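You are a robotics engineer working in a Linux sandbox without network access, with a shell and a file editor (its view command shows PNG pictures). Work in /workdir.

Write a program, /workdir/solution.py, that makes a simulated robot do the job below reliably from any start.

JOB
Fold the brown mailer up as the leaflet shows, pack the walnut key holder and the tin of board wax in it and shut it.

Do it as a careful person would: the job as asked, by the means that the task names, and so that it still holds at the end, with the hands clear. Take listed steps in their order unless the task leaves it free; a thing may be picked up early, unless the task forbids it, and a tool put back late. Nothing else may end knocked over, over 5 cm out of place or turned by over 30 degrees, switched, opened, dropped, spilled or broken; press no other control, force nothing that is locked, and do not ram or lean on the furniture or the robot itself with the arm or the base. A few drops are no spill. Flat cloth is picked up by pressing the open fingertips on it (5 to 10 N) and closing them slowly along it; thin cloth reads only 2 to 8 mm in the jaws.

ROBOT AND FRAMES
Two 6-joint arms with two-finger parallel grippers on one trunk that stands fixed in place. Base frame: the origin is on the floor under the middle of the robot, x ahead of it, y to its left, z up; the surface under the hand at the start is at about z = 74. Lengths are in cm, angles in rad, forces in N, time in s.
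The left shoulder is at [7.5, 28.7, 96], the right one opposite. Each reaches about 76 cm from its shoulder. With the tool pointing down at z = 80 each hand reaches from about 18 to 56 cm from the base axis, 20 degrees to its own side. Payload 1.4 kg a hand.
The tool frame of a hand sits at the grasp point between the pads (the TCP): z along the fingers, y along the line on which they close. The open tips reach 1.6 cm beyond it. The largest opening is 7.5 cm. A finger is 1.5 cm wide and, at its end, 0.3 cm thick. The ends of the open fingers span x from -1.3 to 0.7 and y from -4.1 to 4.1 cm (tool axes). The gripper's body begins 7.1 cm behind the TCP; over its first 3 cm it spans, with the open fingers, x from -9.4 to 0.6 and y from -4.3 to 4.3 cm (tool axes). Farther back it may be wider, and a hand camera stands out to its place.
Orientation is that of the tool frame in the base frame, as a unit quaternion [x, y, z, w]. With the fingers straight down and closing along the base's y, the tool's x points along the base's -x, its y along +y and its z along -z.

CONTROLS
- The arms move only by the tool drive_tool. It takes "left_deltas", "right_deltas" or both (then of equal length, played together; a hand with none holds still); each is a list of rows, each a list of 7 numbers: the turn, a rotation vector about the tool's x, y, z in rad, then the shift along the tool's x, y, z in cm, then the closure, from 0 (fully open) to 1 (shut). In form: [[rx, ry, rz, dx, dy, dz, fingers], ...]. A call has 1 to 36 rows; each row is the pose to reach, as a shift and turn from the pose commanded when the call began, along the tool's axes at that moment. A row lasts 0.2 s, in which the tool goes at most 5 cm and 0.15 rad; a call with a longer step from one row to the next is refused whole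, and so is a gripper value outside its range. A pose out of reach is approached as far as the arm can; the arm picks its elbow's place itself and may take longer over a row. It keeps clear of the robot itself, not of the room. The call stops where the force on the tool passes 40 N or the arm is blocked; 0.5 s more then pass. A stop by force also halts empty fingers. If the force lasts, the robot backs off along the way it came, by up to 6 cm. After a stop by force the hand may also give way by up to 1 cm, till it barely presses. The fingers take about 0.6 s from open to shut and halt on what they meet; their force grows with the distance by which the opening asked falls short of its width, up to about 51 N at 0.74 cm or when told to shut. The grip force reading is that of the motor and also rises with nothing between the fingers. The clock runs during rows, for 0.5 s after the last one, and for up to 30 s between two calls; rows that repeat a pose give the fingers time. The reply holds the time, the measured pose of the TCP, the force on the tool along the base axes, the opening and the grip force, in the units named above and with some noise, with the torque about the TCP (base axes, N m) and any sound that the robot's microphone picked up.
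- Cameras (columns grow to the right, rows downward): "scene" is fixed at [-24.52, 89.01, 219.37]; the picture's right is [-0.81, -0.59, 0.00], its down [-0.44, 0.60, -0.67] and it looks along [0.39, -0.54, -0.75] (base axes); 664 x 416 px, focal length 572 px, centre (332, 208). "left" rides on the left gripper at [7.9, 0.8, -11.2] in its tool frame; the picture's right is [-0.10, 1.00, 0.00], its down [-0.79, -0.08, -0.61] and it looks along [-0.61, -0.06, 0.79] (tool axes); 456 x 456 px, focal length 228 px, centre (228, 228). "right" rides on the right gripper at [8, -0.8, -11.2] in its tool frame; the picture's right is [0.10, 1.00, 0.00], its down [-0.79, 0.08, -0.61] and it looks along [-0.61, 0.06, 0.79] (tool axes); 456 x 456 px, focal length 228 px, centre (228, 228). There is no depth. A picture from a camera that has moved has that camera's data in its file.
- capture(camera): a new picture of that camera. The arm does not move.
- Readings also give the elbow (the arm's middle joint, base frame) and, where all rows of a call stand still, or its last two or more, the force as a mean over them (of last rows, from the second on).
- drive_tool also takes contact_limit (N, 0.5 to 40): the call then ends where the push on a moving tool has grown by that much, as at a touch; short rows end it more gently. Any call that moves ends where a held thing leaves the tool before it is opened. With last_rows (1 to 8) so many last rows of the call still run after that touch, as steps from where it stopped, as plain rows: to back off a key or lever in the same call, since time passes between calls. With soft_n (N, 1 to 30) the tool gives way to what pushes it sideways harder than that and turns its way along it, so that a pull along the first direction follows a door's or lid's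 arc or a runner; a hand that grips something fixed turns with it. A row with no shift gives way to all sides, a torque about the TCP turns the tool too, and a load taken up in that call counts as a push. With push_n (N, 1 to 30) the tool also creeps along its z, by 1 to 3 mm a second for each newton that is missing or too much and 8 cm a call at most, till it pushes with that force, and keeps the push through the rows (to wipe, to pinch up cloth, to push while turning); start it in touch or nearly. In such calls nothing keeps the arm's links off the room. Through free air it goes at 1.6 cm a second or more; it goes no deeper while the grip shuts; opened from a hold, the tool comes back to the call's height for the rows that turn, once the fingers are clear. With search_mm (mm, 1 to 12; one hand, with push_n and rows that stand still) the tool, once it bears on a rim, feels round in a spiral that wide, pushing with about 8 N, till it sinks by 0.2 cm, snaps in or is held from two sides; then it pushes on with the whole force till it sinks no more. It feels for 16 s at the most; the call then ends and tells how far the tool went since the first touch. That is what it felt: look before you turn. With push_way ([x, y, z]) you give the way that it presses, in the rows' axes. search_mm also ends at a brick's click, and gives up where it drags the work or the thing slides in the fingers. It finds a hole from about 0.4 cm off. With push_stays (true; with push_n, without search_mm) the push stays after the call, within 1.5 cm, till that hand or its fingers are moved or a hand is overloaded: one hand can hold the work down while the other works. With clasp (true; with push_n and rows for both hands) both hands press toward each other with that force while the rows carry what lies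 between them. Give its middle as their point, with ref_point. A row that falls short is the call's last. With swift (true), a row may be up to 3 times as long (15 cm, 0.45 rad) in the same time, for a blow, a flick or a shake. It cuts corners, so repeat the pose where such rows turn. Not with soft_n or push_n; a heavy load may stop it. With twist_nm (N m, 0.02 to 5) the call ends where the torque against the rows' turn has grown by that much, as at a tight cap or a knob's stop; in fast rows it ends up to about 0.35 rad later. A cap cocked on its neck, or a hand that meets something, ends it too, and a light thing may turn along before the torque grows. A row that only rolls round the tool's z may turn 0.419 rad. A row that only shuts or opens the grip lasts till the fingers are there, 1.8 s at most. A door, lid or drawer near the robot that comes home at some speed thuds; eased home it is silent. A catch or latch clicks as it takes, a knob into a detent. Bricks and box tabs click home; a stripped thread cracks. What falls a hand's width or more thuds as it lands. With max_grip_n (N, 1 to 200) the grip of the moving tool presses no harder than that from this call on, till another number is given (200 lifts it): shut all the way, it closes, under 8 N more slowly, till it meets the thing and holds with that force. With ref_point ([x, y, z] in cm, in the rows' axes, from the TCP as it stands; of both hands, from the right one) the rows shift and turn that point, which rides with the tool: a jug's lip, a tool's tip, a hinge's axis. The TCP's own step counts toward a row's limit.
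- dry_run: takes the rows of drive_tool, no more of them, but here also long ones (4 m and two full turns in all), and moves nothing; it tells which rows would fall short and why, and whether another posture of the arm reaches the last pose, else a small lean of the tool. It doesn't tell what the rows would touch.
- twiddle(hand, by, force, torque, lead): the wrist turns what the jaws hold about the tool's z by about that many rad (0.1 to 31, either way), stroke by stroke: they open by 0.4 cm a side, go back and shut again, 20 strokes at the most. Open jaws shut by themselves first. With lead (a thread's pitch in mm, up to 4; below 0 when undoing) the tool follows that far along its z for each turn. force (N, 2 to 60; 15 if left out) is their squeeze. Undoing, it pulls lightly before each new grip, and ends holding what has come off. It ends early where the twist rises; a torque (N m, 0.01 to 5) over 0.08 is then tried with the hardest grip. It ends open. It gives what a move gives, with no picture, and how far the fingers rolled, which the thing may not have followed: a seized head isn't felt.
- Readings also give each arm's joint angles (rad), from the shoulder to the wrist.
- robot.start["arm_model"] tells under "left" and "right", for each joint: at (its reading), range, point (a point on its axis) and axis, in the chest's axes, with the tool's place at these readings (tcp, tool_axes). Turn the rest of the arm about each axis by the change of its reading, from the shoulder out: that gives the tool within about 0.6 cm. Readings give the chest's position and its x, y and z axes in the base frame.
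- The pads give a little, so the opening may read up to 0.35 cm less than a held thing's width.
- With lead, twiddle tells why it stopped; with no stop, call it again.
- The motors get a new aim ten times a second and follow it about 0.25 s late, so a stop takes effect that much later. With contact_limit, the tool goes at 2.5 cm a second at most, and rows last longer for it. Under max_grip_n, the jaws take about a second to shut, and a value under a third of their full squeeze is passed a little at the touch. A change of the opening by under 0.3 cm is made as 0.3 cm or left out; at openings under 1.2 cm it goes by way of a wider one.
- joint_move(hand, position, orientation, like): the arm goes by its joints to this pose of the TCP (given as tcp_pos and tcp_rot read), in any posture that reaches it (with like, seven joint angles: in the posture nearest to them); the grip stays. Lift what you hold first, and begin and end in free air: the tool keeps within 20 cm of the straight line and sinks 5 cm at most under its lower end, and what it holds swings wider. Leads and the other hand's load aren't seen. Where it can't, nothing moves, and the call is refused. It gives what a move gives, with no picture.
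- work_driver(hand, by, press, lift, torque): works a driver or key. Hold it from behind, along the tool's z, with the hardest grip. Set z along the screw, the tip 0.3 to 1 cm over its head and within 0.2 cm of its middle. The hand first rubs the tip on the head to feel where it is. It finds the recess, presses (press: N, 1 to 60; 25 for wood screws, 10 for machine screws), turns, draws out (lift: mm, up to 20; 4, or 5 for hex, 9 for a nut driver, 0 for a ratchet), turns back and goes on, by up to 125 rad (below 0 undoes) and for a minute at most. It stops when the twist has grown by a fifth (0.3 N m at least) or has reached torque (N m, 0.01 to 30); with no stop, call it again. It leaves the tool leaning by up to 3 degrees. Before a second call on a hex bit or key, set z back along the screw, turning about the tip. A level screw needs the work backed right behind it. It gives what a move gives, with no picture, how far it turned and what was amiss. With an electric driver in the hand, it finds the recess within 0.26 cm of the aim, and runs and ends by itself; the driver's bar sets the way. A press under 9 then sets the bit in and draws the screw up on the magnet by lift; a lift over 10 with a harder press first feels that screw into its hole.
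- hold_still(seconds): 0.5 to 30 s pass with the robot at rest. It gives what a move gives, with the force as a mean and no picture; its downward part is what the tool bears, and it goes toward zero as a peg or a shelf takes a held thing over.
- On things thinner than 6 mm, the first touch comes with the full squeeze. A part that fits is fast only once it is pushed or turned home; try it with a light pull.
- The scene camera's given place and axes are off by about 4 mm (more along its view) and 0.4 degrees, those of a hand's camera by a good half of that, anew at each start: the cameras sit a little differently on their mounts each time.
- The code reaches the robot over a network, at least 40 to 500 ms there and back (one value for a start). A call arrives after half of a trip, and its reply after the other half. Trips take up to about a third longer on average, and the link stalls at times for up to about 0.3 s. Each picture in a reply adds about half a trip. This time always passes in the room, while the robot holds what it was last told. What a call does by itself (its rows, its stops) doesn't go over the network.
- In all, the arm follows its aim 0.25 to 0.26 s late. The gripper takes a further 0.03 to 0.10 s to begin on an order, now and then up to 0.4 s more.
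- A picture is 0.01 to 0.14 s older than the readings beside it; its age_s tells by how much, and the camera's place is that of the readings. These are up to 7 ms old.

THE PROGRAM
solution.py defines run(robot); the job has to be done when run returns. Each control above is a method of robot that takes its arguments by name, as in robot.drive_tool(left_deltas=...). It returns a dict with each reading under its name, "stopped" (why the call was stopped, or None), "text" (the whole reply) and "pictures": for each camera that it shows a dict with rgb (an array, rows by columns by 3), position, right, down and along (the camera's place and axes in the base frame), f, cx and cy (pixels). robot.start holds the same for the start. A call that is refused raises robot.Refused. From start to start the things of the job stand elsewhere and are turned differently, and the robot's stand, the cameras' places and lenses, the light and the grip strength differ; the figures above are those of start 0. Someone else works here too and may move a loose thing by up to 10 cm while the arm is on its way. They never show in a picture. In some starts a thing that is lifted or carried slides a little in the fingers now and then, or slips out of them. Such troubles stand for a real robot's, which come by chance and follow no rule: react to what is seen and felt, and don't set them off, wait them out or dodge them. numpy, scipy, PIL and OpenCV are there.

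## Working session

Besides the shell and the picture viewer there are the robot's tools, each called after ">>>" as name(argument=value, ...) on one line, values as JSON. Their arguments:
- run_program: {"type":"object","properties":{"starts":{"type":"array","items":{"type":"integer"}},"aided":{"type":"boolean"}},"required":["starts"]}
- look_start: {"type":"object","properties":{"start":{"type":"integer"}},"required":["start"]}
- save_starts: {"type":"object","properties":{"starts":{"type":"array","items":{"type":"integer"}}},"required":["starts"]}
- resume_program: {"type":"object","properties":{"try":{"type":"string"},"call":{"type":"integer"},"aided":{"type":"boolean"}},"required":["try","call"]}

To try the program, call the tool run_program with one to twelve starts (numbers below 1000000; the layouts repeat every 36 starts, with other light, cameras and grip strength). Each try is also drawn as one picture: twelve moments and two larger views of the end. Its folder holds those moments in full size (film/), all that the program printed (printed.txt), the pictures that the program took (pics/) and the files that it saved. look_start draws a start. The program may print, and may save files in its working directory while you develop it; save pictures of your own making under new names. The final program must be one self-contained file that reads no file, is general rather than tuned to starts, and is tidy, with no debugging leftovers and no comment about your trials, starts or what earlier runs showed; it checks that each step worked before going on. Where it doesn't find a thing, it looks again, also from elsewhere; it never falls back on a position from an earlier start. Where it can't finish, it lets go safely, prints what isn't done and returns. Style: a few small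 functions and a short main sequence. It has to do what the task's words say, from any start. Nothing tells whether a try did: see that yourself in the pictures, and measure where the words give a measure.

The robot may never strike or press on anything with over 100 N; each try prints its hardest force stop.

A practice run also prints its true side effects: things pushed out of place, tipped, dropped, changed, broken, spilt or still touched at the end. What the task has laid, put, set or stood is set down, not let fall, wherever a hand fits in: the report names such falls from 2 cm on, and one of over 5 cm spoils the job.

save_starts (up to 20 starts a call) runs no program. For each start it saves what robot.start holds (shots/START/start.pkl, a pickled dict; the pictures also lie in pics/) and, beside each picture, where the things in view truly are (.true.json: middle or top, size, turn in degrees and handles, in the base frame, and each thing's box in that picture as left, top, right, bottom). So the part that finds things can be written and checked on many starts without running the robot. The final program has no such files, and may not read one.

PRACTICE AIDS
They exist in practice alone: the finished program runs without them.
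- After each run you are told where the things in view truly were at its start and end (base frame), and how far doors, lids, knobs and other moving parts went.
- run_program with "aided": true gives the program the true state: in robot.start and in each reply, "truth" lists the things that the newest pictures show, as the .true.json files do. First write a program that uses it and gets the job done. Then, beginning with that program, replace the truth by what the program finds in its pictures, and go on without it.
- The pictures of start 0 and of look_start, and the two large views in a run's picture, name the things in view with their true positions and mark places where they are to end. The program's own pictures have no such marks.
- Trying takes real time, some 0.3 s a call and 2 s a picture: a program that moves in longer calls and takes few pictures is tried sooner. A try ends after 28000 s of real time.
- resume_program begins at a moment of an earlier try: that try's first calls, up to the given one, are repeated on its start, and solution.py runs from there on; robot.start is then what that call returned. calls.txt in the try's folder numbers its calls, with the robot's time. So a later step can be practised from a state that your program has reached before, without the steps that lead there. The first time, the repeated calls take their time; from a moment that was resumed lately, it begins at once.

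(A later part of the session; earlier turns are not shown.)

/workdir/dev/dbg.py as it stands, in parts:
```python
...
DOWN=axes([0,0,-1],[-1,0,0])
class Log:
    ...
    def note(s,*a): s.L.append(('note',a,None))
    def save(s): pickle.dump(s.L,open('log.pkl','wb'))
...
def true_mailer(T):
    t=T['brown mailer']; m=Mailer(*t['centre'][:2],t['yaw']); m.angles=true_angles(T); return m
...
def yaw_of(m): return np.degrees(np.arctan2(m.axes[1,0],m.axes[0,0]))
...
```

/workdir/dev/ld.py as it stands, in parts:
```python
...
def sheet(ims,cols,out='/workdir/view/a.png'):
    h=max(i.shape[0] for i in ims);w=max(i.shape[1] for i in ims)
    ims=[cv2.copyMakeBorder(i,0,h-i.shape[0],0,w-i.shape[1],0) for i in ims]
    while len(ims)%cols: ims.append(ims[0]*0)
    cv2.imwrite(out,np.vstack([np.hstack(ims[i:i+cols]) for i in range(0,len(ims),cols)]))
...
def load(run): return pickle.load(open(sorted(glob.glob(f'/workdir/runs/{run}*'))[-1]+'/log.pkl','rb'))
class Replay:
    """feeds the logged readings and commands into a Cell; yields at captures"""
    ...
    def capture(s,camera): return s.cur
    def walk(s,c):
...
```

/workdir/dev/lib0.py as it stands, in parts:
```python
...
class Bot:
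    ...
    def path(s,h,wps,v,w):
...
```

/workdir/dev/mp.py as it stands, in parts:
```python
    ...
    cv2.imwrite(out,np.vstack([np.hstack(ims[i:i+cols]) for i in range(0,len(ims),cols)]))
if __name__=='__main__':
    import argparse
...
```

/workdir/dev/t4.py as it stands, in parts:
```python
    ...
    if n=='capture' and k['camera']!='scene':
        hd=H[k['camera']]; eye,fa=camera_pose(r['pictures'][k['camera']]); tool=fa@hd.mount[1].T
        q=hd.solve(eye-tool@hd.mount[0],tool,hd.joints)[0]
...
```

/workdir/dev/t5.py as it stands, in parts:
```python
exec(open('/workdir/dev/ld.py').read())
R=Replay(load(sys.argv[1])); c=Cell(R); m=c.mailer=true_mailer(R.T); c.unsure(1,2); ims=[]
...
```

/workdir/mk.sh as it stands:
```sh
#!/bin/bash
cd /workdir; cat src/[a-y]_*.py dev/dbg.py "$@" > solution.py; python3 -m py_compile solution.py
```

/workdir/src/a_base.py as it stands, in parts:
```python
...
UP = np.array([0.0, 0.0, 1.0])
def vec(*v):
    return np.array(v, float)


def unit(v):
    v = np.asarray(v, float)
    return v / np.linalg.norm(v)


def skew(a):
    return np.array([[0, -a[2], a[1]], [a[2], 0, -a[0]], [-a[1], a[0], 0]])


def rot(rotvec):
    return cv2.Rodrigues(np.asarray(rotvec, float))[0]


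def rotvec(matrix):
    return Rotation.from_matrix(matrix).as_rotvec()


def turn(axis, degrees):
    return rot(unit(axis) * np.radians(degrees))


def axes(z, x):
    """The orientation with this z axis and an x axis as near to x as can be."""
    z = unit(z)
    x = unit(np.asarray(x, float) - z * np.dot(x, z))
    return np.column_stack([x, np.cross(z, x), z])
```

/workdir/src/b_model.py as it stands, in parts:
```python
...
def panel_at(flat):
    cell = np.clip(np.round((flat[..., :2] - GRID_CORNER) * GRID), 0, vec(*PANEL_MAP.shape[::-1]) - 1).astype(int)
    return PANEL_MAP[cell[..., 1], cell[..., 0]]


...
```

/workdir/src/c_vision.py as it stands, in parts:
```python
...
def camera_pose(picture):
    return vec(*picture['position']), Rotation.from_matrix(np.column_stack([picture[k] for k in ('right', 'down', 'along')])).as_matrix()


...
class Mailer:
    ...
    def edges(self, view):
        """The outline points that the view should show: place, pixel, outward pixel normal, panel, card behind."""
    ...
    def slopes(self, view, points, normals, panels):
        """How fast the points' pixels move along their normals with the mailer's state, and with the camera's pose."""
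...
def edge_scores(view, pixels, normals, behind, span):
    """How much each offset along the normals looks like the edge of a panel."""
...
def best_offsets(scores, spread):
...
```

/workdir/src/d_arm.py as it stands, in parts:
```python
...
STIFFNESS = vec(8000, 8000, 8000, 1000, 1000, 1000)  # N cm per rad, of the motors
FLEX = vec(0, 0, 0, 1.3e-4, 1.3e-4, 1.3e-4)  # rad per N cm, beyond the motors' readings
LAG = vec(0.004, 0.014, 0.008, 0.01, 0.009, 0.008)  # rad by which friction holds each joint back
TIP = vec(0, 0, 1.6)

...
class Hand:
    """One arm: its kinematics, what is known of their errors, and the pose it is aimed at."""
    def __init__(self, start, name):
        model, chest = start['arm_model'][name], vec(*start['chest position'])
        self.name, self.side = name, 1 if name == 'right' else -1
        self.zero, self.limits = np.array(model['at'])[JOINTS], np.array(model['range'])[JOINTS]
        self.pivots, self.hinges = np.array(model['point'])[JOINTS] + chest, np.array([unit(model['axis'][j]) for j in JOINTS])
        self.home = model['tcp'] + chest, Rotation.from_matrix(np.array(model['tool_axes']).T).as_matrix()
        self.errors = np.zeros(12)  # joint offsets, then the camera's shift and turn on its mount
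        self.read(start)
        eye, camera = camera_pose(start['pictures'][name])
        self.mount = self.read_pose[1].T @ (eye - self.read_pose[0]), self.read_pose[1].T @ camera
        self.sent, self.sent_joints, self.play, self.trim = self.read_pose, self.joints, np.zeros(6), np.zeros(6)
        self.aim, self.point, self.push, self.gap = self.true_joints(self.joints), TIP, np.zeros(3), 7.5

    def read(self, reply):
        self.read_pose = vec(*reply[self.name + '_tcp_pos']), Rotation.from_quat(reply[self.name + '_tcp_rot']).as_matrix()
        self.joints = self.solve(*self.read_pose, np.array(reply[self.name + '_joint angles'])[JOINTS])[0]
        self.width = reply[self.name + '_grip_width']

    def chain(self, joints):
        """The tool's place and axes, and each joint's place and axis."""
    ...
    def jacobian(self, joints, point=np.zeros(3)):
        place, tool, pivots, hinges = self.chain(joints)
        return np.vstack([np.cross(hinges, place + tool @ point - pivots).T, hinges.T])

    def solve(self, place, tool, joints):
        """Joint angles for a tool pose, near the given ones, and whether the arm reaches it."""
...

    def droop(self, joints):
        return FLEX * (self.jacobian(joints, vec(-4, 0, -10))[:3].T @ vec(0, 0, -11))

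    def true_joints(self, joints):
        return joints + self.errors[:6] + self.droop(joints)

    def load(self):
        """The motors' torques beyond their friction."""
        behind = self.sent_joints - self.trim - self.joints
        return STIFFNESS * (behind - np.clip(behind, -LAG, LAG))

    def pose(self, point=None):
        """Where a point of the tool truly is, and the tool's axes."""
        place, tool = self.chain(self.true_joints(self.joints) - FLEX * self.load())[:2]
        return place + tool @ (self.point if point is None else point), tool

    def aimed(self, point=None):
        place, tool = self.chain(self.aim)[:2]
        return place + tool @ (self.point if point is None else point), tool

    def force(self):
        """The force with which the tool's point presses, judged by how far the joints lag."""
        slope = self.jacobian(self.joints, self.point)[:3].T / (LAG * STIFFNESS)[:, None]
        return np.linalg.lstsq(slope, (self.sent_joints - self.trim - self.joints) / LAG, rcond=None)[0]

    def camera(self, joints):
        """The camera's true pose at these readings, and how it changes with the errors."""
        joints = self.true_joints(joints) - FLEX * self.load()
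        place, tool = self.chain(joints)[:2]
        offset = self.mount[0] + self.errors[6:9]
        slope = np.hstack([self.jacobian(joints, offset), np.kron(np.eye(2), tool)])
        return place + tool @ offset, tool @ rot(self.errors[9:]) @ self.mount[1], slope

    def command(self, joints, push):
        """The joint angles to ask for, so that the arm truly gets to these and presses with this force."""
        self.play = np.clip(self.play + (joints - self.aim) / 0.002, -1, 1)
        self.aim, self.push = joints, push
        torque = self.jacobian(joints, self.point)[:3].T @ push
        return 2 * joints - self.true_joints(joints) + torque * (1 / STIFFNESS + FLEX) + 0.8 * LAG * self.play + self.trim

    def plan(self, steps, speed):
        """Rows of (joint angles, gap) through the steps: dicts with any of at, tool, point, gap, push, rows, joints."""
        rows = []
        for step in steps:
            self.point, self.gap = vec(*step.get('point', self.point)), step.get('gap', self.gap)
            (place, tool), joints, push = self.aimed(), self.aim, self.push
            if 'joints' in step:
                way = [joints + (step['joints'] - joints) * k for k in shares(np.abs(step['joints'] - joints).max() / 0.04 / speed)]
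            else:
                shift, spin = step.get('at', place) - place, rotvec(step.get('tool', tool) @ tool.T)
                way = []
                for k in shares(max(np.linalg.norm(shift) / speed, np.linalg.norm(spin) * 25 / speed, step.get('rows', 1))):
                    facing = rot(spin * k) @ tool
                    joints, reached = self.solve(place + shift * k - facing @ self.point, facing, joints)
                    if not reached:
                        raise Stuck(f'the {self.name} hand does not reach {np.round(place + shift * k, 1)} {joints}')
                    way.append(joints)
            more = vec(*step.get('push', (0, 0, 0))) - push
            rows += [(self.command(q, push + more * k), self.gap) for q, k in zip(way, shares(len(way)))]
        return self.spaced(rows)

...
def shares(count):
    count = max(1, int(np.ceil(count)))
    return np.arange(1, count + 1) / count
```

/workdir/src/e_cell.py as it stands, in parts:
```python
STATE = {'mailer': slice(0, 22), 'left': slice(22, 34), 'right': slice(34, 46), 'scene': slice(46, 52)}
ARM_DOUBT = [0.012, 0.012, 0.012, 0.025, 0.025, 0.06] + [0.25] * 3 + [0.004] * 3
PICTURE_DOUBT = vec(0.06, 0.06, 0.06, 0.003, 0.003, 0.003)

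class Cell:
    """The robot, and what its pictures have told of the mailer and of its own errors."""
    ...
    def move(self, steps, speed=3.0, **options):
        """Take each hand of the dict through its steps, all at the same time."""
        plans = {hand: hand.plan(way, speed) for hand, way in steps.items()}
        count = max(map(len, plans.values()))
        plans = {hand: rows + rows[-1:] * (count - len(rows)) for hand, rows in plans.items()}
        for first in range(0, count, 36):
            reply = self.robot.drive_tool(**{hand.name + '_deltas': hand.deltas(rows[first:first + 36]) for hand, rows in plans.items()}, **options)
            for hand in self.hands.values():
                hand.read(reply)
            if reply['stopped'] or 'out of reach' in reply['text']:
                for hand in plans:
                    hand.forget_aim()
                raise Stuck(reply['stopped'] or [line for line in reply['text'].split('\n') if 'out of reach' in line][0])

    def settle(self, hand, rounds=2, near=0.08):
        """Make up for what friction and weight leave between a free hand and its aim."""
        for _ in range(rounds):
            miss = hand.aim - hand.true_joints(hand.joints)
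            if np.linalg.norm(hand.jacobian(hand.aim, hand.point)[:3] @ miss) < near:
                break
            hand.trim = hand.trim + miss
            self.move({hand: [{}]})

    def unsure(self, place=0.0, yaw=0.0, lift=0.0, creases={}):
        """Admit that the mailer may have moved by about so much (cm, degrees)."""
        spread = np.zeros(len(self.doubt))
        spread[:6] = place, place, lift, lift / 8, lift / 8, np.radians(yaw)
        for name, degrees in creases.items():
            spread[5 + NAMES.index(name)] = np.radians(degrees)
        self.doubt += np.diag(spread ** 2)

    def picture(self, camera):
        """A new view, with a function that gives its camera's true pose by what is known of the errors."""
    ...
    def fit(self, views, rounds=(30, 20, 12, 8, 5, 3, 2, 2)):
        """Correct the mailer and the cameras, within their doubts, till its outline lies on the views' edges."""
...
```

View /workdir/view/a.png

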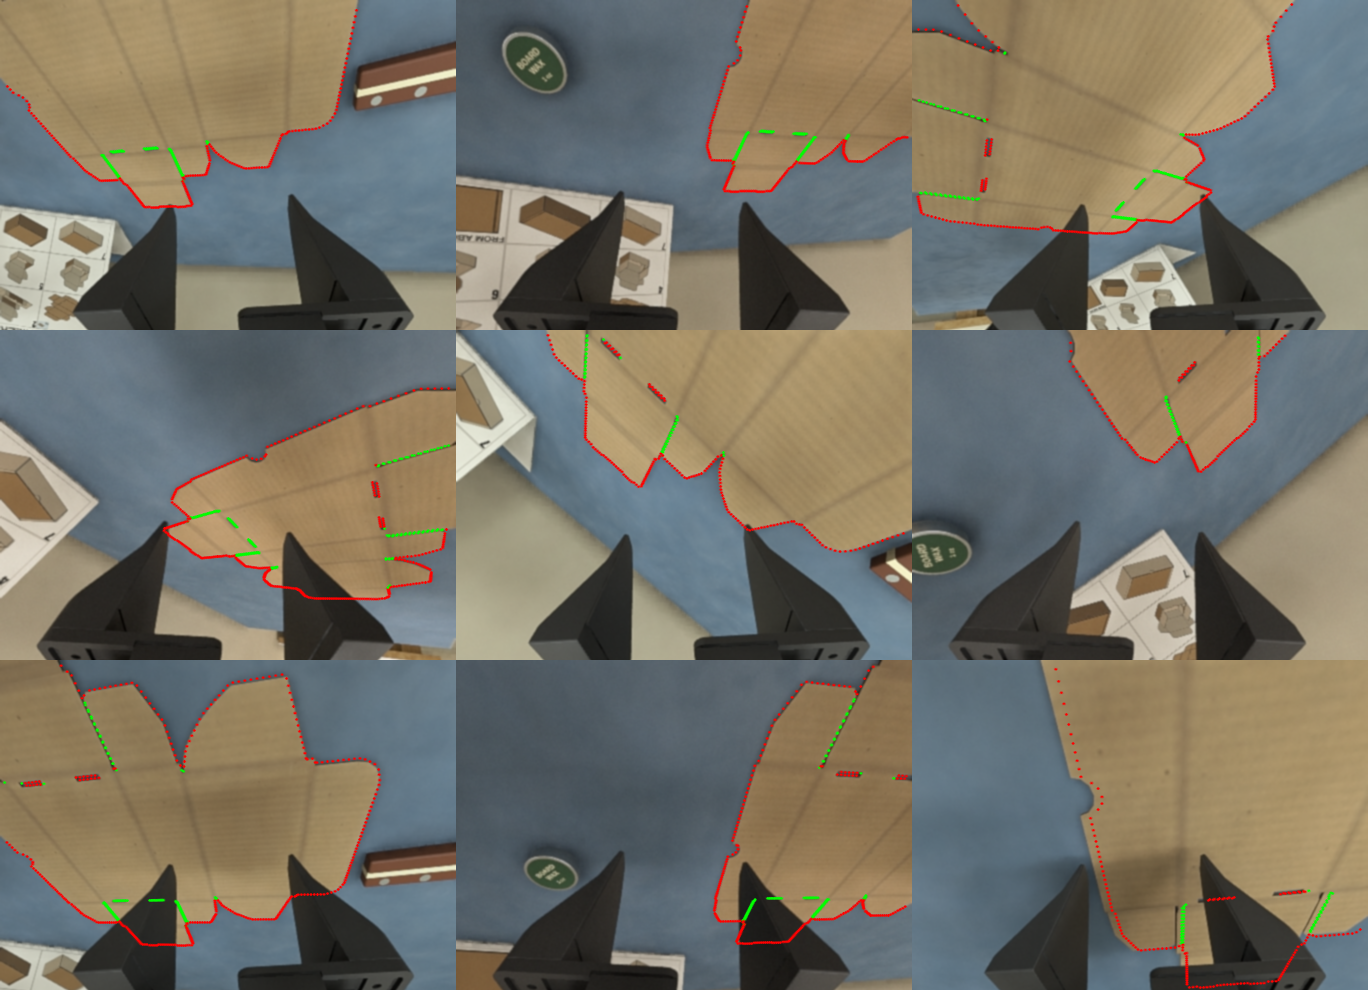

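```bash
cd /workdir; python3 - <<'EOF'
s=open('src/e_cell.py').read()
s=s.replace("count = max(map(len, plans.values()))","count = max(map(len, plans.values())) + 2")
open('src/e_cell.py','w').write(s)
EOF
cat > exp/e2.py <<'EOF'
def run(robot):
    robot=Log(robot)
    try: go(robot)
    finally: robot.save()
def go(robot):
    c=Cell(robot); m=c.mailer=true_mailer(robot.T); rng=np.random.default_rng(1)
    c.move({h:[dict(at=vec(33,-h.side*32,92),tool=DOWN)] for h in c.hands.values()})
    for h in c.hands.values():
        n=0
        while n<30:
            at=m.at(rng.uniform(-14,14),rng.uniform(-12,22),rng.uniform(3,14))
            R=rot(np.r_[rng.normal(size=2)*.45,0])@turn(UP,rng.uniform(-180,180))@DOWN
            if R[2,2]>-.6 or at[0]<24 or at[1]*h.side>14 or np.hypot(at[0]-70,at[1]+40)<40: continue
            q,ok=h.solve(at-R@TIP,R,h.aim)
            if not ok or (q-h.limits[:,0]).min()<.1 or (h.limits[:,1]-q).min()<.1: continue
            eye,fa,_=h.camera(q); hit=eye+fa[:,2]*(74-eye[2])/fa[2,2]
            if fa[2,2]>-.5 or panel_at(m.axes.T@(hit-m.place))<0: continue
            low=min(h.chain(h.aim+(q-h.aim)*k)[0][2] for k in shares(10))
            if low<78: continue
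            try: c.move({h:[dict(joints=q)]})
            except Stuck as e: print(e); continue
            robot.note('aim',h.name,h.aim); robot.capture(camera=h.name); n+=1
        c.move({h:[dict(at=h.aimed()[0]+[0,0,4])]})
        q=h.solve(vec(33,-h.side*32,92),DOWN,h.zero)[0]
        c.move({h:[dict(joints=q)]})
EOF
./mk.sh exp/e2.py
```

```text
(no output)
```

>>> run_program(starts=[27,4], aided=true)

```text
start 27: the program ran to its end; ended at 308 s after 129 calls; force stops 0; side effects: none; picture: runs/025_start27/film.png
truly, at the start (base frame, cm): brown mailer middle [36.9, 6.8, 74.1], turned 0.0 degrees; walnut key holder middle [39.9, 43.6, 74.9], turned 96.0 degrees; brown mailer inside top [36.9, 7.2, 74.3], turned 0.0 degrees; tin of board wax middle [39.4, -25.7, 74.9], turned 128.0 degrees; brown mailer front wall middle [36.9, -2.3, 74.1], turned to 0.0 degrees (shut 90.0, open 0.0); brown mailer left front ear middle [24.8, -2.2, 74.1], turned to -0.0 degrees (shut 90.0, open 0.0); brown mailer lid middle [36.9, 24.7, 74.1], turned to -0.0 degrees (shut 90.0, open 0.0); brown mailer back wall middle [36.9, 15.8, 74.1], turned to -0.0 degrees (shut 90.0, open 0.0); brown mailer left lid wing middle [25.9, 24.8, 74.1], turned to 0.0 degrees (shut 90.0, open 0.0); brown mailer left back ear middle [24.8, 15.7, 74.1], turned to 0.0 degrees (shut 90.0, open 0.0); brown mailer left outer wall middle [23.9, 6.8, 74.1], turned to -0.0 degrees (shut 90.0, open 0.0); brown mailer right front ear middle [49.0, -2.2, 74.1], turned to -0.0 degrees (shut 90.0, open 0.0); brown mailer tuck flap middle [36.9, 33.2, 74.1], turned to -0.0 degrees (shut 90.0, open 0.0); brown mailer left wall top middle [20.4, 6.8, 74.1], turned to -0.0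 degrees (shut 90.0, open 0.0); brown mailer right lid wing middle [48.0, 24.8, 74.1], turned to 0.0 degrees (shut 90.0, open 0.0); brown mailer right back ear middle [49.0, 15.7, 74.1], turned to 0.0 degrees (shut 90.0, open 0.0)
truly, at the end (base frame, cm): brown mailer middle [36.9, 6.8, 74.1], turned 0.0 degrees; walnut key holder middle [39.9, 43.6, 74.9], turned 96.0 degrees; brown mailer inside top [36.9, 7.2, 74.3], turned 0.0 degrees; tin of board wax middle [39.4, -25.7, 74.9], turned 128.0 degrees; brown mailer tuck flap middle [36.9, 33.2, 74.1], turned to -0.0 degrees (shut 90.0, open 0.0); brown mailer lid middle [36.9, 24.7, 74.1], turned to -0.0 degrees (shut 90.0, open 0.0); brown mailer left lid wing middle [25.9, 24.8, 74.1], turned to 0.0 degrees (shut 90.0, open 0.0); brown mailer back wall middle [36.9, 15.8, 74.1], turned to -0.0 degrees (shut 90.0, open 0.0); brown mailer right lid wing middle [48.0, 24.8, 74.1], turned to 0.0 degrees (shut 90.0, open 0.0); brown mailer left back ear middle [24.8, 15.7, 74.1], turned to 0.0 degrees (shut 90.0, open 0.0); brown mailer right back ear middle [49.0, 15.7, 74.1], turned to 0.0 degrees (shut 90.0, open 0.0); brown mailer left outer wall middle [23.9, 6.8, 74.1], turned to -0.0 degrees (shut 90.0, open 0.0); brown mailer left wall top middle [20.4, 6.8, 74.1], turned to -0.0 degrees (shut 90.0, open 0.0); brown mailer front wall middle [36.9, -2.3, 74.1], turned to 0.0 degrees (shut 90.0, open 0.0); brown mailer left inner wall middle [17.0, 6.8, 74.1], turned to -0.0 degrees (shut 90.0, open 0.0); brown mailer left front ear middle [24.8, -2.2, 74.1], turned to -0.0 degrees (shut 90.0, open 0.0)
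truly, parts that move: brown mailer front wall turns from 90 (shut) to 0 (open) degrees: 0 at the start, 0 to 0 on the way, 0 at the end; brown mailer left front ear turns from 90 (shut) to 0 (open) degrees: -0 at the start, -0 to -0 on the way, -0 at the end; brown mailer lid turns from 90 (shut) to 0 (open) degrees: -0 at the start, -0 to -0 on the way, -0 at the end; brown mailer back wall turns from 90 (shut) to 0 (open) degrees: -0 at the start, -0 to -0 on the way, -0 at the end; brown mailer left lid wing turns from 90 (shut) to 0 (open) degrees: 0 at the start, 0 to 0 on the way, 0 at the end; brown mailer left back ear turns from 90 (shut) to 0 (open) degrees: 0 at the start, 0 to 0 on the way, 0 at the end; brown mailer left outer wall turns from 90 (shut) to 0 (open) degrees: -0 at the start, -0 to -0 on the way, -0 at the end; brown mailer right front ear turns from 90 (shut) to 0 (open) degrees: -0 at the start, -0 to -0 on the way, -0 at the end
right hand out of reach, approached as far as the arm can: row 3 (row 3: the arm would meet the robot's body; short by 2.6 cm and 0.105 rad)

start 4: the program ran to its end; ended at 299 s after 129 calls; force stops 0; side effects: none; picture: runs/025_start4/film.png
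truly, at the start (base frame, cm): brown mailer middle [39.7, 12.4, 74.1], turned -84.0 degrees; walnut key holder middle [53.1, 37.9, 74.9], turned -33.0 degrees; brown mailer inside top [40.1, 12.4, 74.3], turned -84.0 degrees; tin of board wax middle [27.1, -22.9, 74.9], turned -139.0 degrees; brown mailer right front ear middle [32.2, -0.6, 74.1], turned to -0.0 degrees (shut 90.0, open 0.0); brown mailer right wall top middle [41.5, -4.0, 74.1], turned to 0.0 degrees (shut 90.0, open 0.0); brown mailer right outer wall middle [41.1, -0.5, 74.1], turned to -0.0 degrees (shut 90.0, open 0.0); brown mailer right inner wall middle [41.9, -7.4, 74.1], turned to 0.0 degrees (shut 90.0, open 0.0); brown mailer front wall middle [30.7, 11.4, 74.1], turned to 0.0 degrees (shut 90.0, open 0.0); brown mailer right back ear middle [49.9, 1.3, 74.1], turned to 0.0 degrees (shut 90.0, open 0.0); brown mailer left inner wall middle [37.4, 32.2, 74.1], turned to 0.0 degrees (shut 90.0, open 0.0); brown mailer left front ear middle [29.5, 23.4, 74.1], turned to -0.0 degrees (shut 90.0, open 0.0); brown mailer back wall middle [48.7, 13.4, 74.1], turned to -0.0 degrees (shut 90.0, open 0.0); brown mailer left wall top middle [37.8, 28.8, 74.1], turned to 0.0 degrees (shut 90.0, open 0.0); brown mailer left outer wall middle [38.2, 25.3, 74.1], turned to -0.0 degrees (shut 90.0, open 0.0); brown mailer right lid wing middle [58.8, 3.4, 74.1], turned to 0.0 degrees (shut 90.0, open 0.0)
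truly, at the end (base frame, cm): brown mailer middle [39.7, 12.4, 74.1], turned -84.0 degrees; walnut key holder middle [53.1, 37.9, 74.9], turned -33.0 degrees; brown mailer inside top [40.1, 12.4, 74.3], turned -84.0 degrees; tin of board wax middle [27.1, -22.9, 74.9], turned -139.0 degrees; brown mailer left inner wall middle [37.4, 32.2, 74.1], turned to 0.0 degrees (shut 90.0, open 0.0); brown mailer left wall top middle [37.8, 28.8, 74.1], turned to 0.0 degrees (shut 90.0, open 0.0); brown mailer left outer wall middle [38.2, 25.3, 74.1], turned to -0.0 degrees (shut 90.0, open 0.0); brown mailer left front ear middle [29.5, 23.4, 74.1], turned to -0.0 degrees (shut 90.0, open 0.0); brown mailer left back ear middle [47.2, 25.4, 74.1], turned to 0.0 degrees (shut 90.0, open 0.0); brown mailer front wall middle [30.7, 11.4, 74.1], turned to 0.0 degrees (shut 90.0, open 0.0); brown mailer left lid wing middle [56.3, 25.4, 74.1], turned to 0.0 degrees (shut 90.0, open 0.0); brown mailer back wall middle [48.7, 13.4, 74.1], turned to -0.0 degrees (shut 90.0, open 0.0); brown mailer right inner wall middle [41.9, -7.4, 74.1], turned to 0.0 degrees (shut 90.0, open 0.0); mailer leaflet middle [64.3, -38.4, 87.3], turned -84.0 degrees; brown mailer right wall top middle [41.5, -4.0, 74.1], turned to 0.0 degrees (shut 90.0, open 0.0); brown mailer lid middle [57.5, 14.4, 74.1], turned to -0.0 degrees (shut 90.0, open 0.0)
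truly, parts that move: brown mailer right front ear turns from 90 (shut) to 0 (open) degrees: -0 at the start, -0 to -0 on the way, -0 at the end; brown mailer right wall top turns from 90 (shut) to 0 (open) degrees: 0 at the start, 0 to 0 on the way, 0 at the end; brown mailer right outer wall turns from 90 (shut) to 0 (open) degrees: -0 at the start, -0 to -0 on the way, -0 at the end; brown mailer right inner wall turns from 90 (shut) to 0 (open) degrees: 0 at the start, 0 to 0 on the way, 0 at the end; brown mailer front wall turns from 90 (shut) to 0 (open) degrees: 0 at the start, 0 to 0 on the way, 0 at the end; brown mailer right back ear turns from 90 (shut) to 0 (open) degrees: 0 at the start, 0 to 0 on the way, 0 at the end; brown mailer left inner wall turns from 90 (shut) to 0 (open) degrees: 0 at the start, 0 to 0 on the way, 0 at the end; brown mailer left front ear turns from 90 (shut) to 0 (open) degrees: -0 at the start, -0 to -0 on the way, -0 at the end
```

```bash
cd /workdir; cat > dev/t6.py <<'EOF'
exec(open('/workdir/dev/ld.py').read())
import os
def measure(run):
    f=f'/workdir/dev/m_{run}.pkl'
    R=Replay(load(run)); c=Cell(R); m=c.mailer=true_mailer(R.T)
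    if os.path.exists(f): return c,pickle.load(open(f,'rb'))
    PICTURE_DOUBT[:]=[1.2]*3+[.05]*3; out=[]
    for i,cam in R.walk(c):
        if cam=='scene': continue
        c.doubt=np.eye(52)*1e-9; h=c.hands[cam]; h.errors[:]=0
        v=c.picture(cam); e0,a0=camera_pose(R.cur['pictures'][cam]); n=c.fit([v]); 
        tool=a0@h.mount[1].T; q=h.solve(e0-tool@h.mount[0],tool,h.joints)[0]
        pts,px,nr,pan,beh=m.edges(v); off,ok=best_offsets(edge_scores(v,px,nr,beh,4),np.full(len(px),2.)); J=m.slopes(v,pts,nr,pan)[1][ok]
        aim=[a for n_,a,_ in R.L[:i] if n_=='note' and a[0]=='aim'][-1:] 
        out.append(dict(h=cam,q=q,qc=h.sent_joints,qr=h.joints,d=np.r_[v.eye-e0,rotvec(v.axes@a0.T)],n=n,N=len(px),info=J.T@J*.3))
    pickle.dump(out,open(f,'wb')); return c,out
def gravity(h,q):
    p,R,P,A=h.chain(q); tau=np.zeros(6)
    for k,c,m in [(1,(P[1]+P[2])/2,1.3),(2,(P[2]+P[3])/2,1.0),(3,(P[3]+P[4])/2,.45),(5,p+R@[-4,0,-10],1.0)]:
        for j in range(k+1): tau[j]+=A[j]@np.cross(c-P[j],[0,0,-9.8*m])/100
    return tau
if __name__=='__main__':
  for run in sys.argv[1:]:
    c,D=measure(run); mp=c.mailer.place
    for hn,h in c.hands.items():
        rows=[];ys=[];Ws=[]
        for d in D:
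            if d['h']!=hn or d['n']<120: continue
            q=d['q']; p,R,P,A=h.chain(q); J=h.jacobian(q,h.mount[0]); tau=gravity(h,q); eye=p+R@h.mount[0]
            rig=lambda o:np.block([[np.eye(3),-skew(eye-o)],[np.zeros((3,3)),np.eye(3)]])
            rows.append(dict(off=J,flex=J*tau,back=J*np.tanh(tau/.03),fric=J*np.clip((d['qc']-q)/LAG,-1,1),gain=J*(q-h.zero),mount=np.kron(np.eye(2),R),box=rig(mp)[:,[0,1,2,5]],base=rig(P[1]),link=np.vstack([np.array([unit(P[2]-P[1]),unit(P[3]-P[2]),unit(P[4]-P[3])]).T,np.zeros((3,3))])))
            ys.append(d['d']); Ws.append(np.linalg.cholesky(np.linalg.inv(np.linalg.inv(d['info']+1e-3*np.eye(6))+np.diag([.05**2]*3+[.002**2]*3))).T)
        print(run,hn,len(ys))
        SD=dict(off=[.05]*6,box=[.03,.03,.02,.005],mount=[.25]*3+[.005]*3,flex=[.002]*3+[.02]*3,back=[.01]*6,fric=[.01]*6,gain=[.02]*6,base=[.5]*3+[.01]*3,link=[.3]*3)
        B=['off','box','mount']
        for use in (B,B+['flex'],B+['flex','back'],B+['flex','back','fric'],B+['flex','back','gain'],B+['flex','back','base'],B+['flex','back','link'],list(SD)):
            A0=[np.hstack([r[k] for k in use]) for r in rows]; A=np.vstack([W@a for W,a in zip(Ws,A0)]); y=np.concatenate([W@v for W,v in zip(Ws,ys)])
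            sd=np.concatenate([SD[k] for k in use]); w=np.ones(len(y))
            for it in range(5):
                x=np.linalg.solve(A.T*w@A+np.diag(1/sd**2),A.T*w@y); chi=((y-A@x)**2).reshape(-1,6).mean(1); w=np.repeat(1/(1+chi/4),6)
            print('  ',use[3:],'chi median %.2f mean %.2f'%(np.median(chi),chi.clip(0,10).mean()))
        i=0
        for k in use:
            n=len(SD[k]); print('      ',k,x[i:i+n]*np.where(np.array(SD[k])<(.06 if k!='box' else .01),57.3,1)); i+=n
EOF
python3 dev/t6.py 025_start27 025_start4 013
```

```text
025_start27 left 28
   [] chi median 8.13 mean 6.86
   ['flex'] chi median 5.53 mean 5.73
   ['flex', 'back'] chi median 5.44 mean 5.71
   ['flex', 'back', 'fric'] chi median 4.53 mean 4.94
   ['flex', 'back', 'gain'] chi median 3.03 mean 4.02
   ['flex', 'back', 'base'] chi median 0.96 mean 1.17
   ['flex', 'back', 'link'] chi median 4.41 mean 5.27
   ['flex', 'back', 'fric', 'gain', 'base', 'link'] chi median 0.43 mean 0.63
       off [ 0.69  0.51  0.8   2.43  2.34 -1.18]
       box [ 0.01 -0.   -0.   -0.16]
       mount [ 0.11 -0.14 -0.11 -0.07  0.02  0.05]
       flex [ 0.   -0.01  0.01  0.72  0.21 -0.  ]
       back [0.   0.02 0.03 0.11 0.03 0.1 ]
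       fric [-0.15 -0.08 -0.01  0.   -0.07 -0.12]
       gain [-0.11  0.52  0.16  0.41 -0.19  0.01]
       base [ 1.58 -0.3  -0.06  0.06 -0.82 -0.19]
       link [-0.19 -0.15 -0.  ]
025_start27 right 30
   [] chi median 1.95 mean 2.05
   ['flex'] chi median 1.44 mean 1.60
   ['flex', 'back'] chi median 1.36 mean 1.55
   ['flex', 'back', 'fric'] chi median 1.17 mean 1.44
   ['flex', 'back', 'gain'] chi median 1.13 mean 1.40
   ['flex', 'back', 'base'] chi median 0.85 mean 0.95
   ['flex', 'back', 'link'] chi median 1.36 mean 1.55
   ['flex', 'back', 'fric', 'gain', 'base', 'link'] chi median 0.64 mean 0.88
       off [ 0.31 -0.17  0.28 -0.27  0.41 -0.24]
       box [-0.    0.   -0.   -0.02]
       mount [-0.27  0.02  0.23 -0.04  0.13 -0.  ]
       flex [ 0.    0.06 -0.    0.48  0.45  0.02]
       back [ 0.   -0.01  0.01  0.1   0.1   0.09]
       fric [-0.02 -0.04 -0.05  0.1   0.04 -0.01]
       gain [-0.36 -0.2  -0.07  0.05 -0.15 -0.01]
       base [-0.02  0.08 -0.2  -0.1  -0.69  0.  ]
       link [ 0.    0.04 -0.12]
025_start4 left 29
   [] chi median 1.84 mean 2.30
   ['flex'] chi median 1.37 mean 1.66
   ['flex', 'back'] chi median 1.55 mean 1.61
   ['flex', 'back', 'fric'] chi median 0.85 mean 0.99
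   ['flex', 'back', 'gain'] chi median 1.26 mean 1.35
   ['flex', 'back', 'base'] chi median 0.66 mean 0.74
   ['flex', 'back', 'link'] chi median 1.57 mean 1.62
   ['flex', 'back', 'fric', 'gain', 'base', 'link'] chi median 0.17 mean 0.27
       off [ 0.25  0.56  0.18 -0.14 -0.07  4.25]
       box [ 0.    0.    0.   -0.09]
       mount [-0.08 -0.    0.04 -0.06 -0.07 -0.04]
       flex [0.   0.02 0.05 0.49 0.31 0.02]
       back [0.   0.02 0.01 0.09 0.06 0.02]
       fric [-0.16 -0.07 -0.04 -0.09 -0.07 -0.04]
       gain [-0.03  0.19 -0.05  0.06 -0.21 -0.  ]
       base [ 0.34  0.27  0.03  0.02 -0.98  0.04]
       link [-0.04 -0.01  0.05]
025_start4 right 30
   [] chi median 2.13 mean 2.50
   ['flex'] chi median 1.45 mean 1.86
   ['flex', 'back'] chi median 1.47 mean 1.81
   ['flex', 'back', 'fric'] chi median 1.06 mean 1.38
   ['flex', 'back', 'gain'] chi median 1.27 mean 1.57
   ['flex', 'back', 'base'] chi median 0.47 mean 0.62
   ['flex', 'back', 'link'] chi median 1.32 mean 1.71
   ['flex', 'back', 'fric', 'gain', 'base', 'link'] chi median 0.19 mean 0.24
       off [-0.68 -0.01  0.72 -0.61 -2.18 -1.31]
       box [-0.    0.   -0.   -0.04]
       mount [-0.36  0.01  0.17  0.2   0.01 -0.01]
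       flex [0.   0.06 0.02 0.33 0.4  0.  ]
       back [ 0.   -0.    0.03  0.13  0.08  0.04]
       fric [-0.11 -0.07 -0.04 -0.07  0.   -0.06]
       gain [-0.43 -0.02 -0.06  0.05  0.01  0.06]
       base [-0.13  0.03 -0.12 -0.11 -1.15 -0.04]
       link [-0.05  0.04  0.05]
013 left 40
   [] chi median 1.15 mean 1.69
   ['flex'] chi median 0.72 mean 0.88
   ['flex', 'back'] chi median 0.73 mean 0.83
   ['flex', 'back', 'fric'] chi median 0.47 mean 0.56
   ['flex', 'back', 'gain'] chi median 0.69 mean 0.73
   ['flex', 'back', 'base'] chi median 0.51 mean 0.65
   ['flex', 'back', 'link'] chi median 0.72 mean 0.78
   ['flex', 'back', 'fric', 'gain', 'base', 'link'] chi median 0.23 mean 0.31
       off [-0.76  1.09 -0.02  0.24 -1.92 -5.86]
       box [ 0. -0. -0.  0.]
       mount [-0.05 -0.07  0.19  0.05 -0.15  0.08]
       flex [ 0.    0.01 -0.01  0.58  0.35 -0.02]
       back [ 0.    0.04 -0.    0.11  0.11 -0.05]
       fric [-0.15 -0.07  0.   -0.05 -0.02 -0.06]
       gain [-0.03  0.01 -0.12  0.14 -0.14 -0.04]
       base [ 0.24 -0.15 -0.07  0.01 -0.98 -0.03]
       link [-0.09 -0.09 -0.09]
013 right 40
   [] chi median 0.77 mean 1.09
   ['flex'] chi median 0.59 mean 0.61
   ['flex', 'back'] chi median 0.53 mean 0.59
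   ['flex', 'back', 'fric'] chi median 0.29 mean 0.29
   ['flex', 'back', 'gain'] chi median 0.48 mean 0.53
   ['flex', 'back', 'base'] chi median 0.50 mean 0.56
   ['flex', 'back', 'link'] chi median 0.47 mean 0.58
   ['flex', 'back', 'fric', 'gain', 'base', 'link'] chi median 0.22 mean 0.25
       off [-0.34 -0.17  0.29 -0.11 -1.15  1.25]
       box [ 0.   -0.    0.    0.07]
       mount [ 0.13 -0.04 -0.46  0.03 -0.15  0.02]
       flex [0.   0.07 0.03 0.65 0.34 0.05]
       back [ 0.   -0.01  0.01  0.09  0.1   0.03]
       fric [-0.16 -0.07 -0.06 -0.07 -0.04 -0.05]
       gain [-0.12 -0.09  0.1   0.26 -0.08  0.04]
       base [ 0.07 -0.29  0.    0.08 -0.49  0.04]
       link [0.09 0.11 0.01]
```

```bash
cd /workdir; cat > dev/t7.py <<'EOF'
exec(open('/workdir/dev/t6.py').read().split("if __name__")[0])
np.set_printoptions(precision=1)
for run in sys.argv[1:]:
    c,D=measure(run)
    for hn,h in c.hands.items():
        d=[x for x in D if x['h']==hn]; qc=np.array([x['qc'] for x in d]); q=np.array([x['q'] for x in d]); qr=np.array([x['qr'] for x in d])
        dq=np.diff(qc,axis=0); b=(qc-q)[1:]; tau=np.array([gravity(h,x) for x in q])[1:]
        print(run,hn,'creep',np.abs(q-qr).mean(0)*1e3)
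        for j in range(6):
            k=np.abs(dq[:,j])>.05; s=np.sign(dq[k,j]); t=tau[k,j]
            A=np.c_[s,np.ones(k.sum())]; x=np.linalg.lstsq(A,b[k,j],rcond=None)[0]; r=b[k,j]-A@x
            A2=np.c_[s,s*np.abs(t),np.ones(k.sum()),t]; x2=np.linalg.lstsq(A2,b[k,j],rcond=None)[0]; r2=b[k,j]-A2@x2
            print('   j',j,'lag,bias',x*1e3,'res %.1f'%(r.std()*1e3),'| lag,lag/Nm,bias,bias/Nm',x2*1e3,'res %.1f'%(r2.std()*1e3))
EOF
python3 dev/t7.py 025_start27 025_start4
```

```text
025_start27 left creep [2.6 2.4 4.4 3.7 1.1 2.5]
   j 0 lag,bias [ 5.5 -2.7] res 3.2 | lag,lag/Nm,bias,bias/Nm [ 5.5  0.  -2.7  0. ] res 3.2
   j 1 lag,bias [14.7 -2.2] res 5.0 | lag,lag/Nm,bias,bias/Nm [ 5.   1.3  1.5 -0.7] res 4.6
   j 2 lag,bias [ 7.6 -0.7] res 8.1 | lag,lag/Nm,bias,bias/Nm [ 2.8  1.2 -7.7  1.7] res 8.1
   j 3 lag,bias [7.8 1.6] res 4.6 | lag,lag/Nm,bias,bias/Nm [7.1 8.9 1.7 8.4] res 4.5
   j 4 lag,bias [10.4  0.7] res 2.5 | lag,lag/Nm,bias,bias/Nm [10.7 -0.7  0.7  1.2] res 2.5
   j 5 lag,bias [10.7 -2.4] res 3.4 | lag,lag/Nm,bias,bias/Nm [10.4 57.  -2.4 76.2] res 3.3
025_start27 right creep [1.1 2.1 4.5 2.3 1.1 1.4]
   j 0 lag,bias [15.8 99.8] res 18.3 | lag,lag/Nm,bias,bias/Nm [15.8  0.  99.8  0. ] res 18.3
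   j 1 lag,bias [ -13.1 -112. ] res 68.4 | lag,lag/Nm,bias,bias/Nm [ 33.9  -1.9 342.2 -45.8] res 50.4
   j 2 lag,bias [-36.9 326.6] res 80.8 | lag,lag/Nm,bias,bias/Nm [  -7.4   -6.7 -293.5  131.3] res 67.8
   j 3 lag,bias [   7.5 -430.2] res 80.2 | lag,lag/Nm,bias,bias/Nm [ -14.8   25.7 -406.9  -50.6] res 78.9
   j 4 lag,bias [ 33.4 -31.4] res 47.8 | lag,lag/Nm,bias,bias/Nm [  31.   -61.9  -26.3 -114. ] res 42.8
   j 5 lag,bias [  8.4 122.5] res 23.7 | lag,lag/Nm,bias,bias/Nm [  9.9 -50.8 121.5 280.7] res 23.4
025_start4 left creep [1.  3.8 6.2 4.5 0.9 1.3]
   j 0 lag,bias [3.8 0.7] res 2.1 | lag,lag/Nm,bias,bias/Nm [3.8 0.  0.7 0. ] res 2.1
   j 1 lag,bias [15.3  3.2] res 6.5 | lag,lag/Nm,bias,bias/Nm [-13.8   3.2  -9.8   1. ] res 4.4
   j 2 lag,bias [11.3 -6.4] res 9.2 | lag,lag/Nm,bias,bias/Nm [-18.6   6.8   3.2  -1.8] res 8.8
   j 3 lag,bias [11.3  2.5] res 6.3 | lag,lag/Nm,bias,bias/Nm [12.8 -6.2  2.2 -1.1] res 6.2
   j 4 lag,bias [11.2  0.9] res 1.5 | lag,lag/Nm,bias,bias/Nm [11.9 -5.5  1.  -3.4] res 1.4
   j 5 lag,bias [7.1 0.7] res 2.8 | lag,lag/Nm,bias,bias/Nm [  7.4 -27.2   0.7 -31. ] res 2.7
025_start4 right creep [1.1 1.  2.2 2.  0.7 1.3]
   j 0 lag,bias [4.1 1.2] res 2.2 | lag,lag/Nm,bias,bias/Nm [4.1 0.  1.2 0. ] res 2.2
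   j 1 lag,bias [17.4 -2.5] res 4.2 | lag,lag/Nm,bias,bias/Nm [-3.9  2.  -9.1  0.5] res 3.8
   j 2 lag,bias [10.4 -1.6] res 6.6 | lag,lag/Nm,bias,bias/Nm [-11.9   4.8  -2.1   0.2] res 6.3
   j 3 lag,bias [7.8 0.8] res 5.0 | lag,lag/Nm,bias,bias/Nm [6.6 3.3 0.8 1.4] res 4.9
   j 4 lag,bias [ 8.9 -0.2] res 2.3 | lag,lag/Nm,bias,bias/Nm [ 7.6  6.6 -0.2 -0.5] res 2.1
   j 5 lag,bias [5.5 1.8] res 2.2 | lag,lag/Nm,bias,bias/Nm [  6.6 -91.8   1.8  -7.1] res 2.1
```

```bash
cd /workdir; python3 - <<'EOF'
s=open('src/d_arm.py').read()
s=s.replace("""FLEX = vec(0, 0, 0, 1.3e-4, 1.3e-4, 1.3e-4)  # rad per N cm, beyond the motors' readings
LAG = vec(0.004, 0.014, 0.008, 0.01, 0.009, 0.008)  # rad by which friction holds each joint back
""","""GIVE = vec(0.1, 0.06, 0.06, 0.1, 0.1, 0.1)  # how much more each joint yields than its motor reads
LAG = vec(0.0045, 0.015, 0.009, 0.009, 0.01, 0.008)  # rad by which friction holds each joint back
""")
s=s.replace("""        self.errors = np.zeros(12)  # joint offsets, then the camera's shift and turn on its mount
""","""        self.errors = np.zeros(18)  # joint offsets; shift and turn of the camera on its mount; and of the arm's base
        self.errors[16] = -0.014
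""")
a=s.index("    def droop(");b=s.index("    def force(")
s=s[:a]+'''    def droop(self, joints):
        """By how much the arm's weight bends its joints beyond the readings."""
        place, tool, pivots, hinges = self.chain(joints)
        weights = [(2, pivots[1:3].mean(0), 13), (3, pivots[2:4].mean(0), 10), (4, pivots[3:5].mean(0), 4.5), (6, place + tool @ vec(-4, 0, -10), 10)]
        torque = sum(-weight * np.cross(hinges, middle - pivots)[:, 2] * (np.arange(6) < count) for count, middle, weight in weights)
        return GIVE * torque / STIFFNESS

    def true_joints(self, joints):
        return joints + self.errors[:6] + self.droop(joints)

    def placed(self, joints):
        """The tool's true pose at these true joint angles."""
        (place, tool), base = self.chain(joints)[:2], rot(self.errors[15:])
        return self.pivots[1] + self.errors[12:15] + base @ (place - self.pivots[1]), base @ tool

    def reach(self, place, tool, joints):
        """The true joint angles for a true pose of the tool, and whether the arm reaches it."""
        base = rot(-self.errors[15:])
        return self.solve(self.pivots[1] + base @ (place - self.errors[12:15] - self.pivots[1]), base @ tool, joints)

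    def actual(self, joints):
        """The true joint angles at these readings, under the present command."""
        return self.true_joints(joints) - GIVE * (self.sent_joints - joints)

    def pose(self, point=None):
        """Where a point of the tool truly is, and the tool's axes."""
        place, tool = self.placed(self.actual(self.joints))
        return place + tool @ (self.point if point is None else point), tool

    def aimed(self, point=None):
        place, tool = self.placed(self.aim)
        return place + tool @ (self.point if point is None else point), tool

'''+s[b:]
a=s.index("    def camera(");b=s.index("    def plan(")
s=s[:a]+'''    def camera(self, joints):
        """The camera's true pose at these readings, and how it changes with the errors."""
        joints, offset = self.actual(joints), self.mount[0] + self.errors[6:9]
        place, tool = self.placed(joints)
        eye, by_base = place + tool @ offset, np.eye(6)
        by_base[:3, 3:] = skew(self.pivots[1] - eye)
        return eye, tool @ rot(self.errors[9:12]) @ self.mount[1], np.hstack([self.jacobian(joints, offset), np.kron(np.eye(2), tool), by_base])

    def command(self, joints, push):
        """The joint angles to ask for, so that the arm truly gets to these and presses with this force."""
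        self.play = np.clip(self.play + (joints - self.aim) / 0.002, -1, 1)
        self.aim, self.push = joints, push
        torque = self.jacobian(joints, self.point)[:3].T @ push
        return 2 * joints - self.true_joints(joints) + (torque / STIFFNESS + 0.8 * LAG * self.play) * (1 + GIVE) + self.trim

'''+s[b:]
s=s.replace("joints, reached = self.solve(place + shift * k","joints, reached = self.reach(place + shift * k")
open('src/d_arm.py','w').write(s)
s=open('src/e_cell.py').read()
s=s.replace("'left': slice(22, 34), 'right': slice(34, 46), 'scene': slice(46, 52)","'left': slice(22, 40), 'right': slice(40, 58), 'scene': slice(58, 64)")
s=s.replace("[0.25] * 3 + [0.004] * 3\n","[0.25] * 3 + [0.003] * 3 + [0.7, 0.4, 0.2, 0.002, 0.006, 0.002]\n")
s=s.replace("miss = hand.aim - hand.true_joints(hand.joints)","miss = hand.aim - hand.actual(hand.joints)")
open('src/e_cell.py','w').write(s)
EOF
sed -i 's/np.eye(52)/np.eye(64)/' dev/t6.py
cat > dev/t5.py <<'EOF'
exec(open('/workdir/dev/ld.py').read())
for run in sys.argv[1:]:
    R=Replay(load(run)); c=Cell(R); m=c.mailer=true_mailer(R.T); c.unsure(1,2); ims=[]; E=[]
    for i,cam in R.walk(c):
        h=c.hands[cam]; v=c.picture(cam)
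        tipc=h.mount[1].T@(TIP-h.mount[0]); f=lambda:m.axes.T@(v.eye+v.axes@tipc-m.place)
        t0=f(); n=c.fit([v]); E.append((cam,n,np.linalg.norm(f()-t0)))
    for cam in('left','right'): print(run,cam,' '.join(f'{e*10:.1f}'+('!' if n<100 else '') for cc,n,e in E if cc==cam))
    print(m.place,yaw_of(m),*[h.errors[6:9] for h in c.hands.values()])
EOF
python3 dev/t5.py 024 025_start27 025_start4 013
```

```text
024 left 10.7 2.4 1.7 1.3 3.9 0.8 0.9 0.4! 0.8! 1.6!
024 right 9.0 2.0 0.4 2.3
[36.07  7.05 74.15] 0.48790157525218947 [ 0.15 -0.12  0.12] [-0.14 -0.03  0.18]
025_start27 left 4.6 12.1 1.7 0.5 3.5 1.7 0.8 0.8 0.8 0.4 1.0 1.1 0.5 1.9 0.7 0.7 0.4 0.4 1.0 1.0 1.9 1.3 0.9 1.1 0.4 0.9 0.5 1.2 0.8 0.8
025_start27 right 11.3 5.0 2.5 3.4 1.8 1.5 2.1 1.5 1.1 0.5 1.1 0.5 0.7 0.9 0.7 0.8 1.2 1.4 1.5 1.1 1.8 0.8 0.3 0.9 0.9 0.5! 1.5 1.1! 0.9! 0.3
[36.37  7.03 74.15] 0.5021441304803469 [ 0.07 -0.13  0.07] [-0.12  0.07  0.26]
025_start4 left 5.7 2.4 1.9 0.6 1.0 0.6 1.6 0.9 0.9 0.5 1.1 0.4 0.8 0.5 1.4 0.6 0.5 0.9 0.8 0.7 1.5 0.5 1.4 0.6 0.9 0.7 1.1 0.9 0.3 1.1
025_start4 right 7.4 3.1 1.8 1.2 2.5 1.6 0.6 1.0 1.1 1.1 1.7 0.8 0.4 0.4 1.7 0.6 0.6 0.6 0.6 0.4 0.5 0.2 0.2 0.5 1.5 0.7 0.9 0.6 0.6 0.5
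[39.52 12.49 74.15] -83.51936153543924 [-0.06  0.01  0.07] [-0.33 -0.    0.36]
013 left 3.8 1.6 2.0 1.3 1.4 0.7 1.1 0.6 0.9 0.8 0.6 1.0 0.1 1.4 0.5 0.7 0.9 0.5 0.5 0.6 0.3 0.7 0.2 0.3 0.7 0.7 0.4 0.4 0.4 0.8 1.0 0.4 0.7 0.8 0.5 0.8 0.6 0.8 0.9 0.8
013 right 9.1 1.6 2.0 1.3 0.6 0.7 0.6 0.9 1.3 1.3 0.7 0.8 1.0 0.4 0.8 0.4 0.2 0.8 0.6 0.5 0.4 0.7 0.4 0.9 0.9 0.5 0.6 0.8 0.4 0.4 0.7 0.1 0.2 0.8 0.4 0.2 0.9 0.4 0.5 0.6
[44.58  1.37 74.15] -76.21002394763829 [-0.01 -0.06  0.26] [ 0.11 -0.05 -0.45]
```

```bash
cd /workdir; cat > dev/t8.py <<'EOF'
exec(open('/workdir/dev/ld.py').read())
ims=[]
for run in ('025_start27','025_start4','013'):
    L=load(run); st=L[0][2]
    for hn in ('left','right'):
        h=Hand(st,hn); P=[e[2]['pictures'][hn]['rgb'] for e in L if e[0]=='capture' and e[1]['camera']==hn]
        im=np.median(P,0).astype(np.uint8)[:,:,::-1]; sc=4
        im=cv2.resize((255*(im[180:270,140:320]/255.)**.6).astype(np.uint8),None,fx=sc,fy=sc,interpolation=cv2.INTER_CUBIC)
        for s in (1,-1):
            for p in [(.6,3.75,1.6),(.6,4.05,1.6),(-.6,3.75,1.6),(.6,3.75,0),(.6,3.75,-1.5),(.6,4.45,-1.5)]:
                q=h.mount[1].T@(vec(p[0],s*p[1],p[2])-h.mount[0]); px=228+228*q[:2]/q[2]
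                cv2.circle(im,tuple(np.int32((px-[140,180])*sc)),2,(0,0,255),-1)
        ims.append(im); print(hn,h.mount[0],np.degrees(rotvec(h.mount[1])),st[hn+'_grip_width'],st['pictures'][hn]['f'])
sheet(ims,2)
EOF
python3 dev/t8.py
```

```text
left [  8.06   0.69 -11.28] [-28.49 -31.33  91.62] 7.5 228.0
right [  7.95  -0.74 -11.28] [-30.63 -27.68  80.97] 7.5 228.0
left [  7.98   0.86 -11.25] [-28.36 -31.41  91.69] 7.5 228.0
right [  7.92  -0.8  -11.25] [-30.6  -27.73  81.01] 7.5 228.0
left [  7.94   0.67 -11.23] [-28.51 -31.48  91.66] 7.51 228.0
right [  7.97  -0.73 -11.31] [-30.47 -27.72  81.14] 7.51 228.0
```

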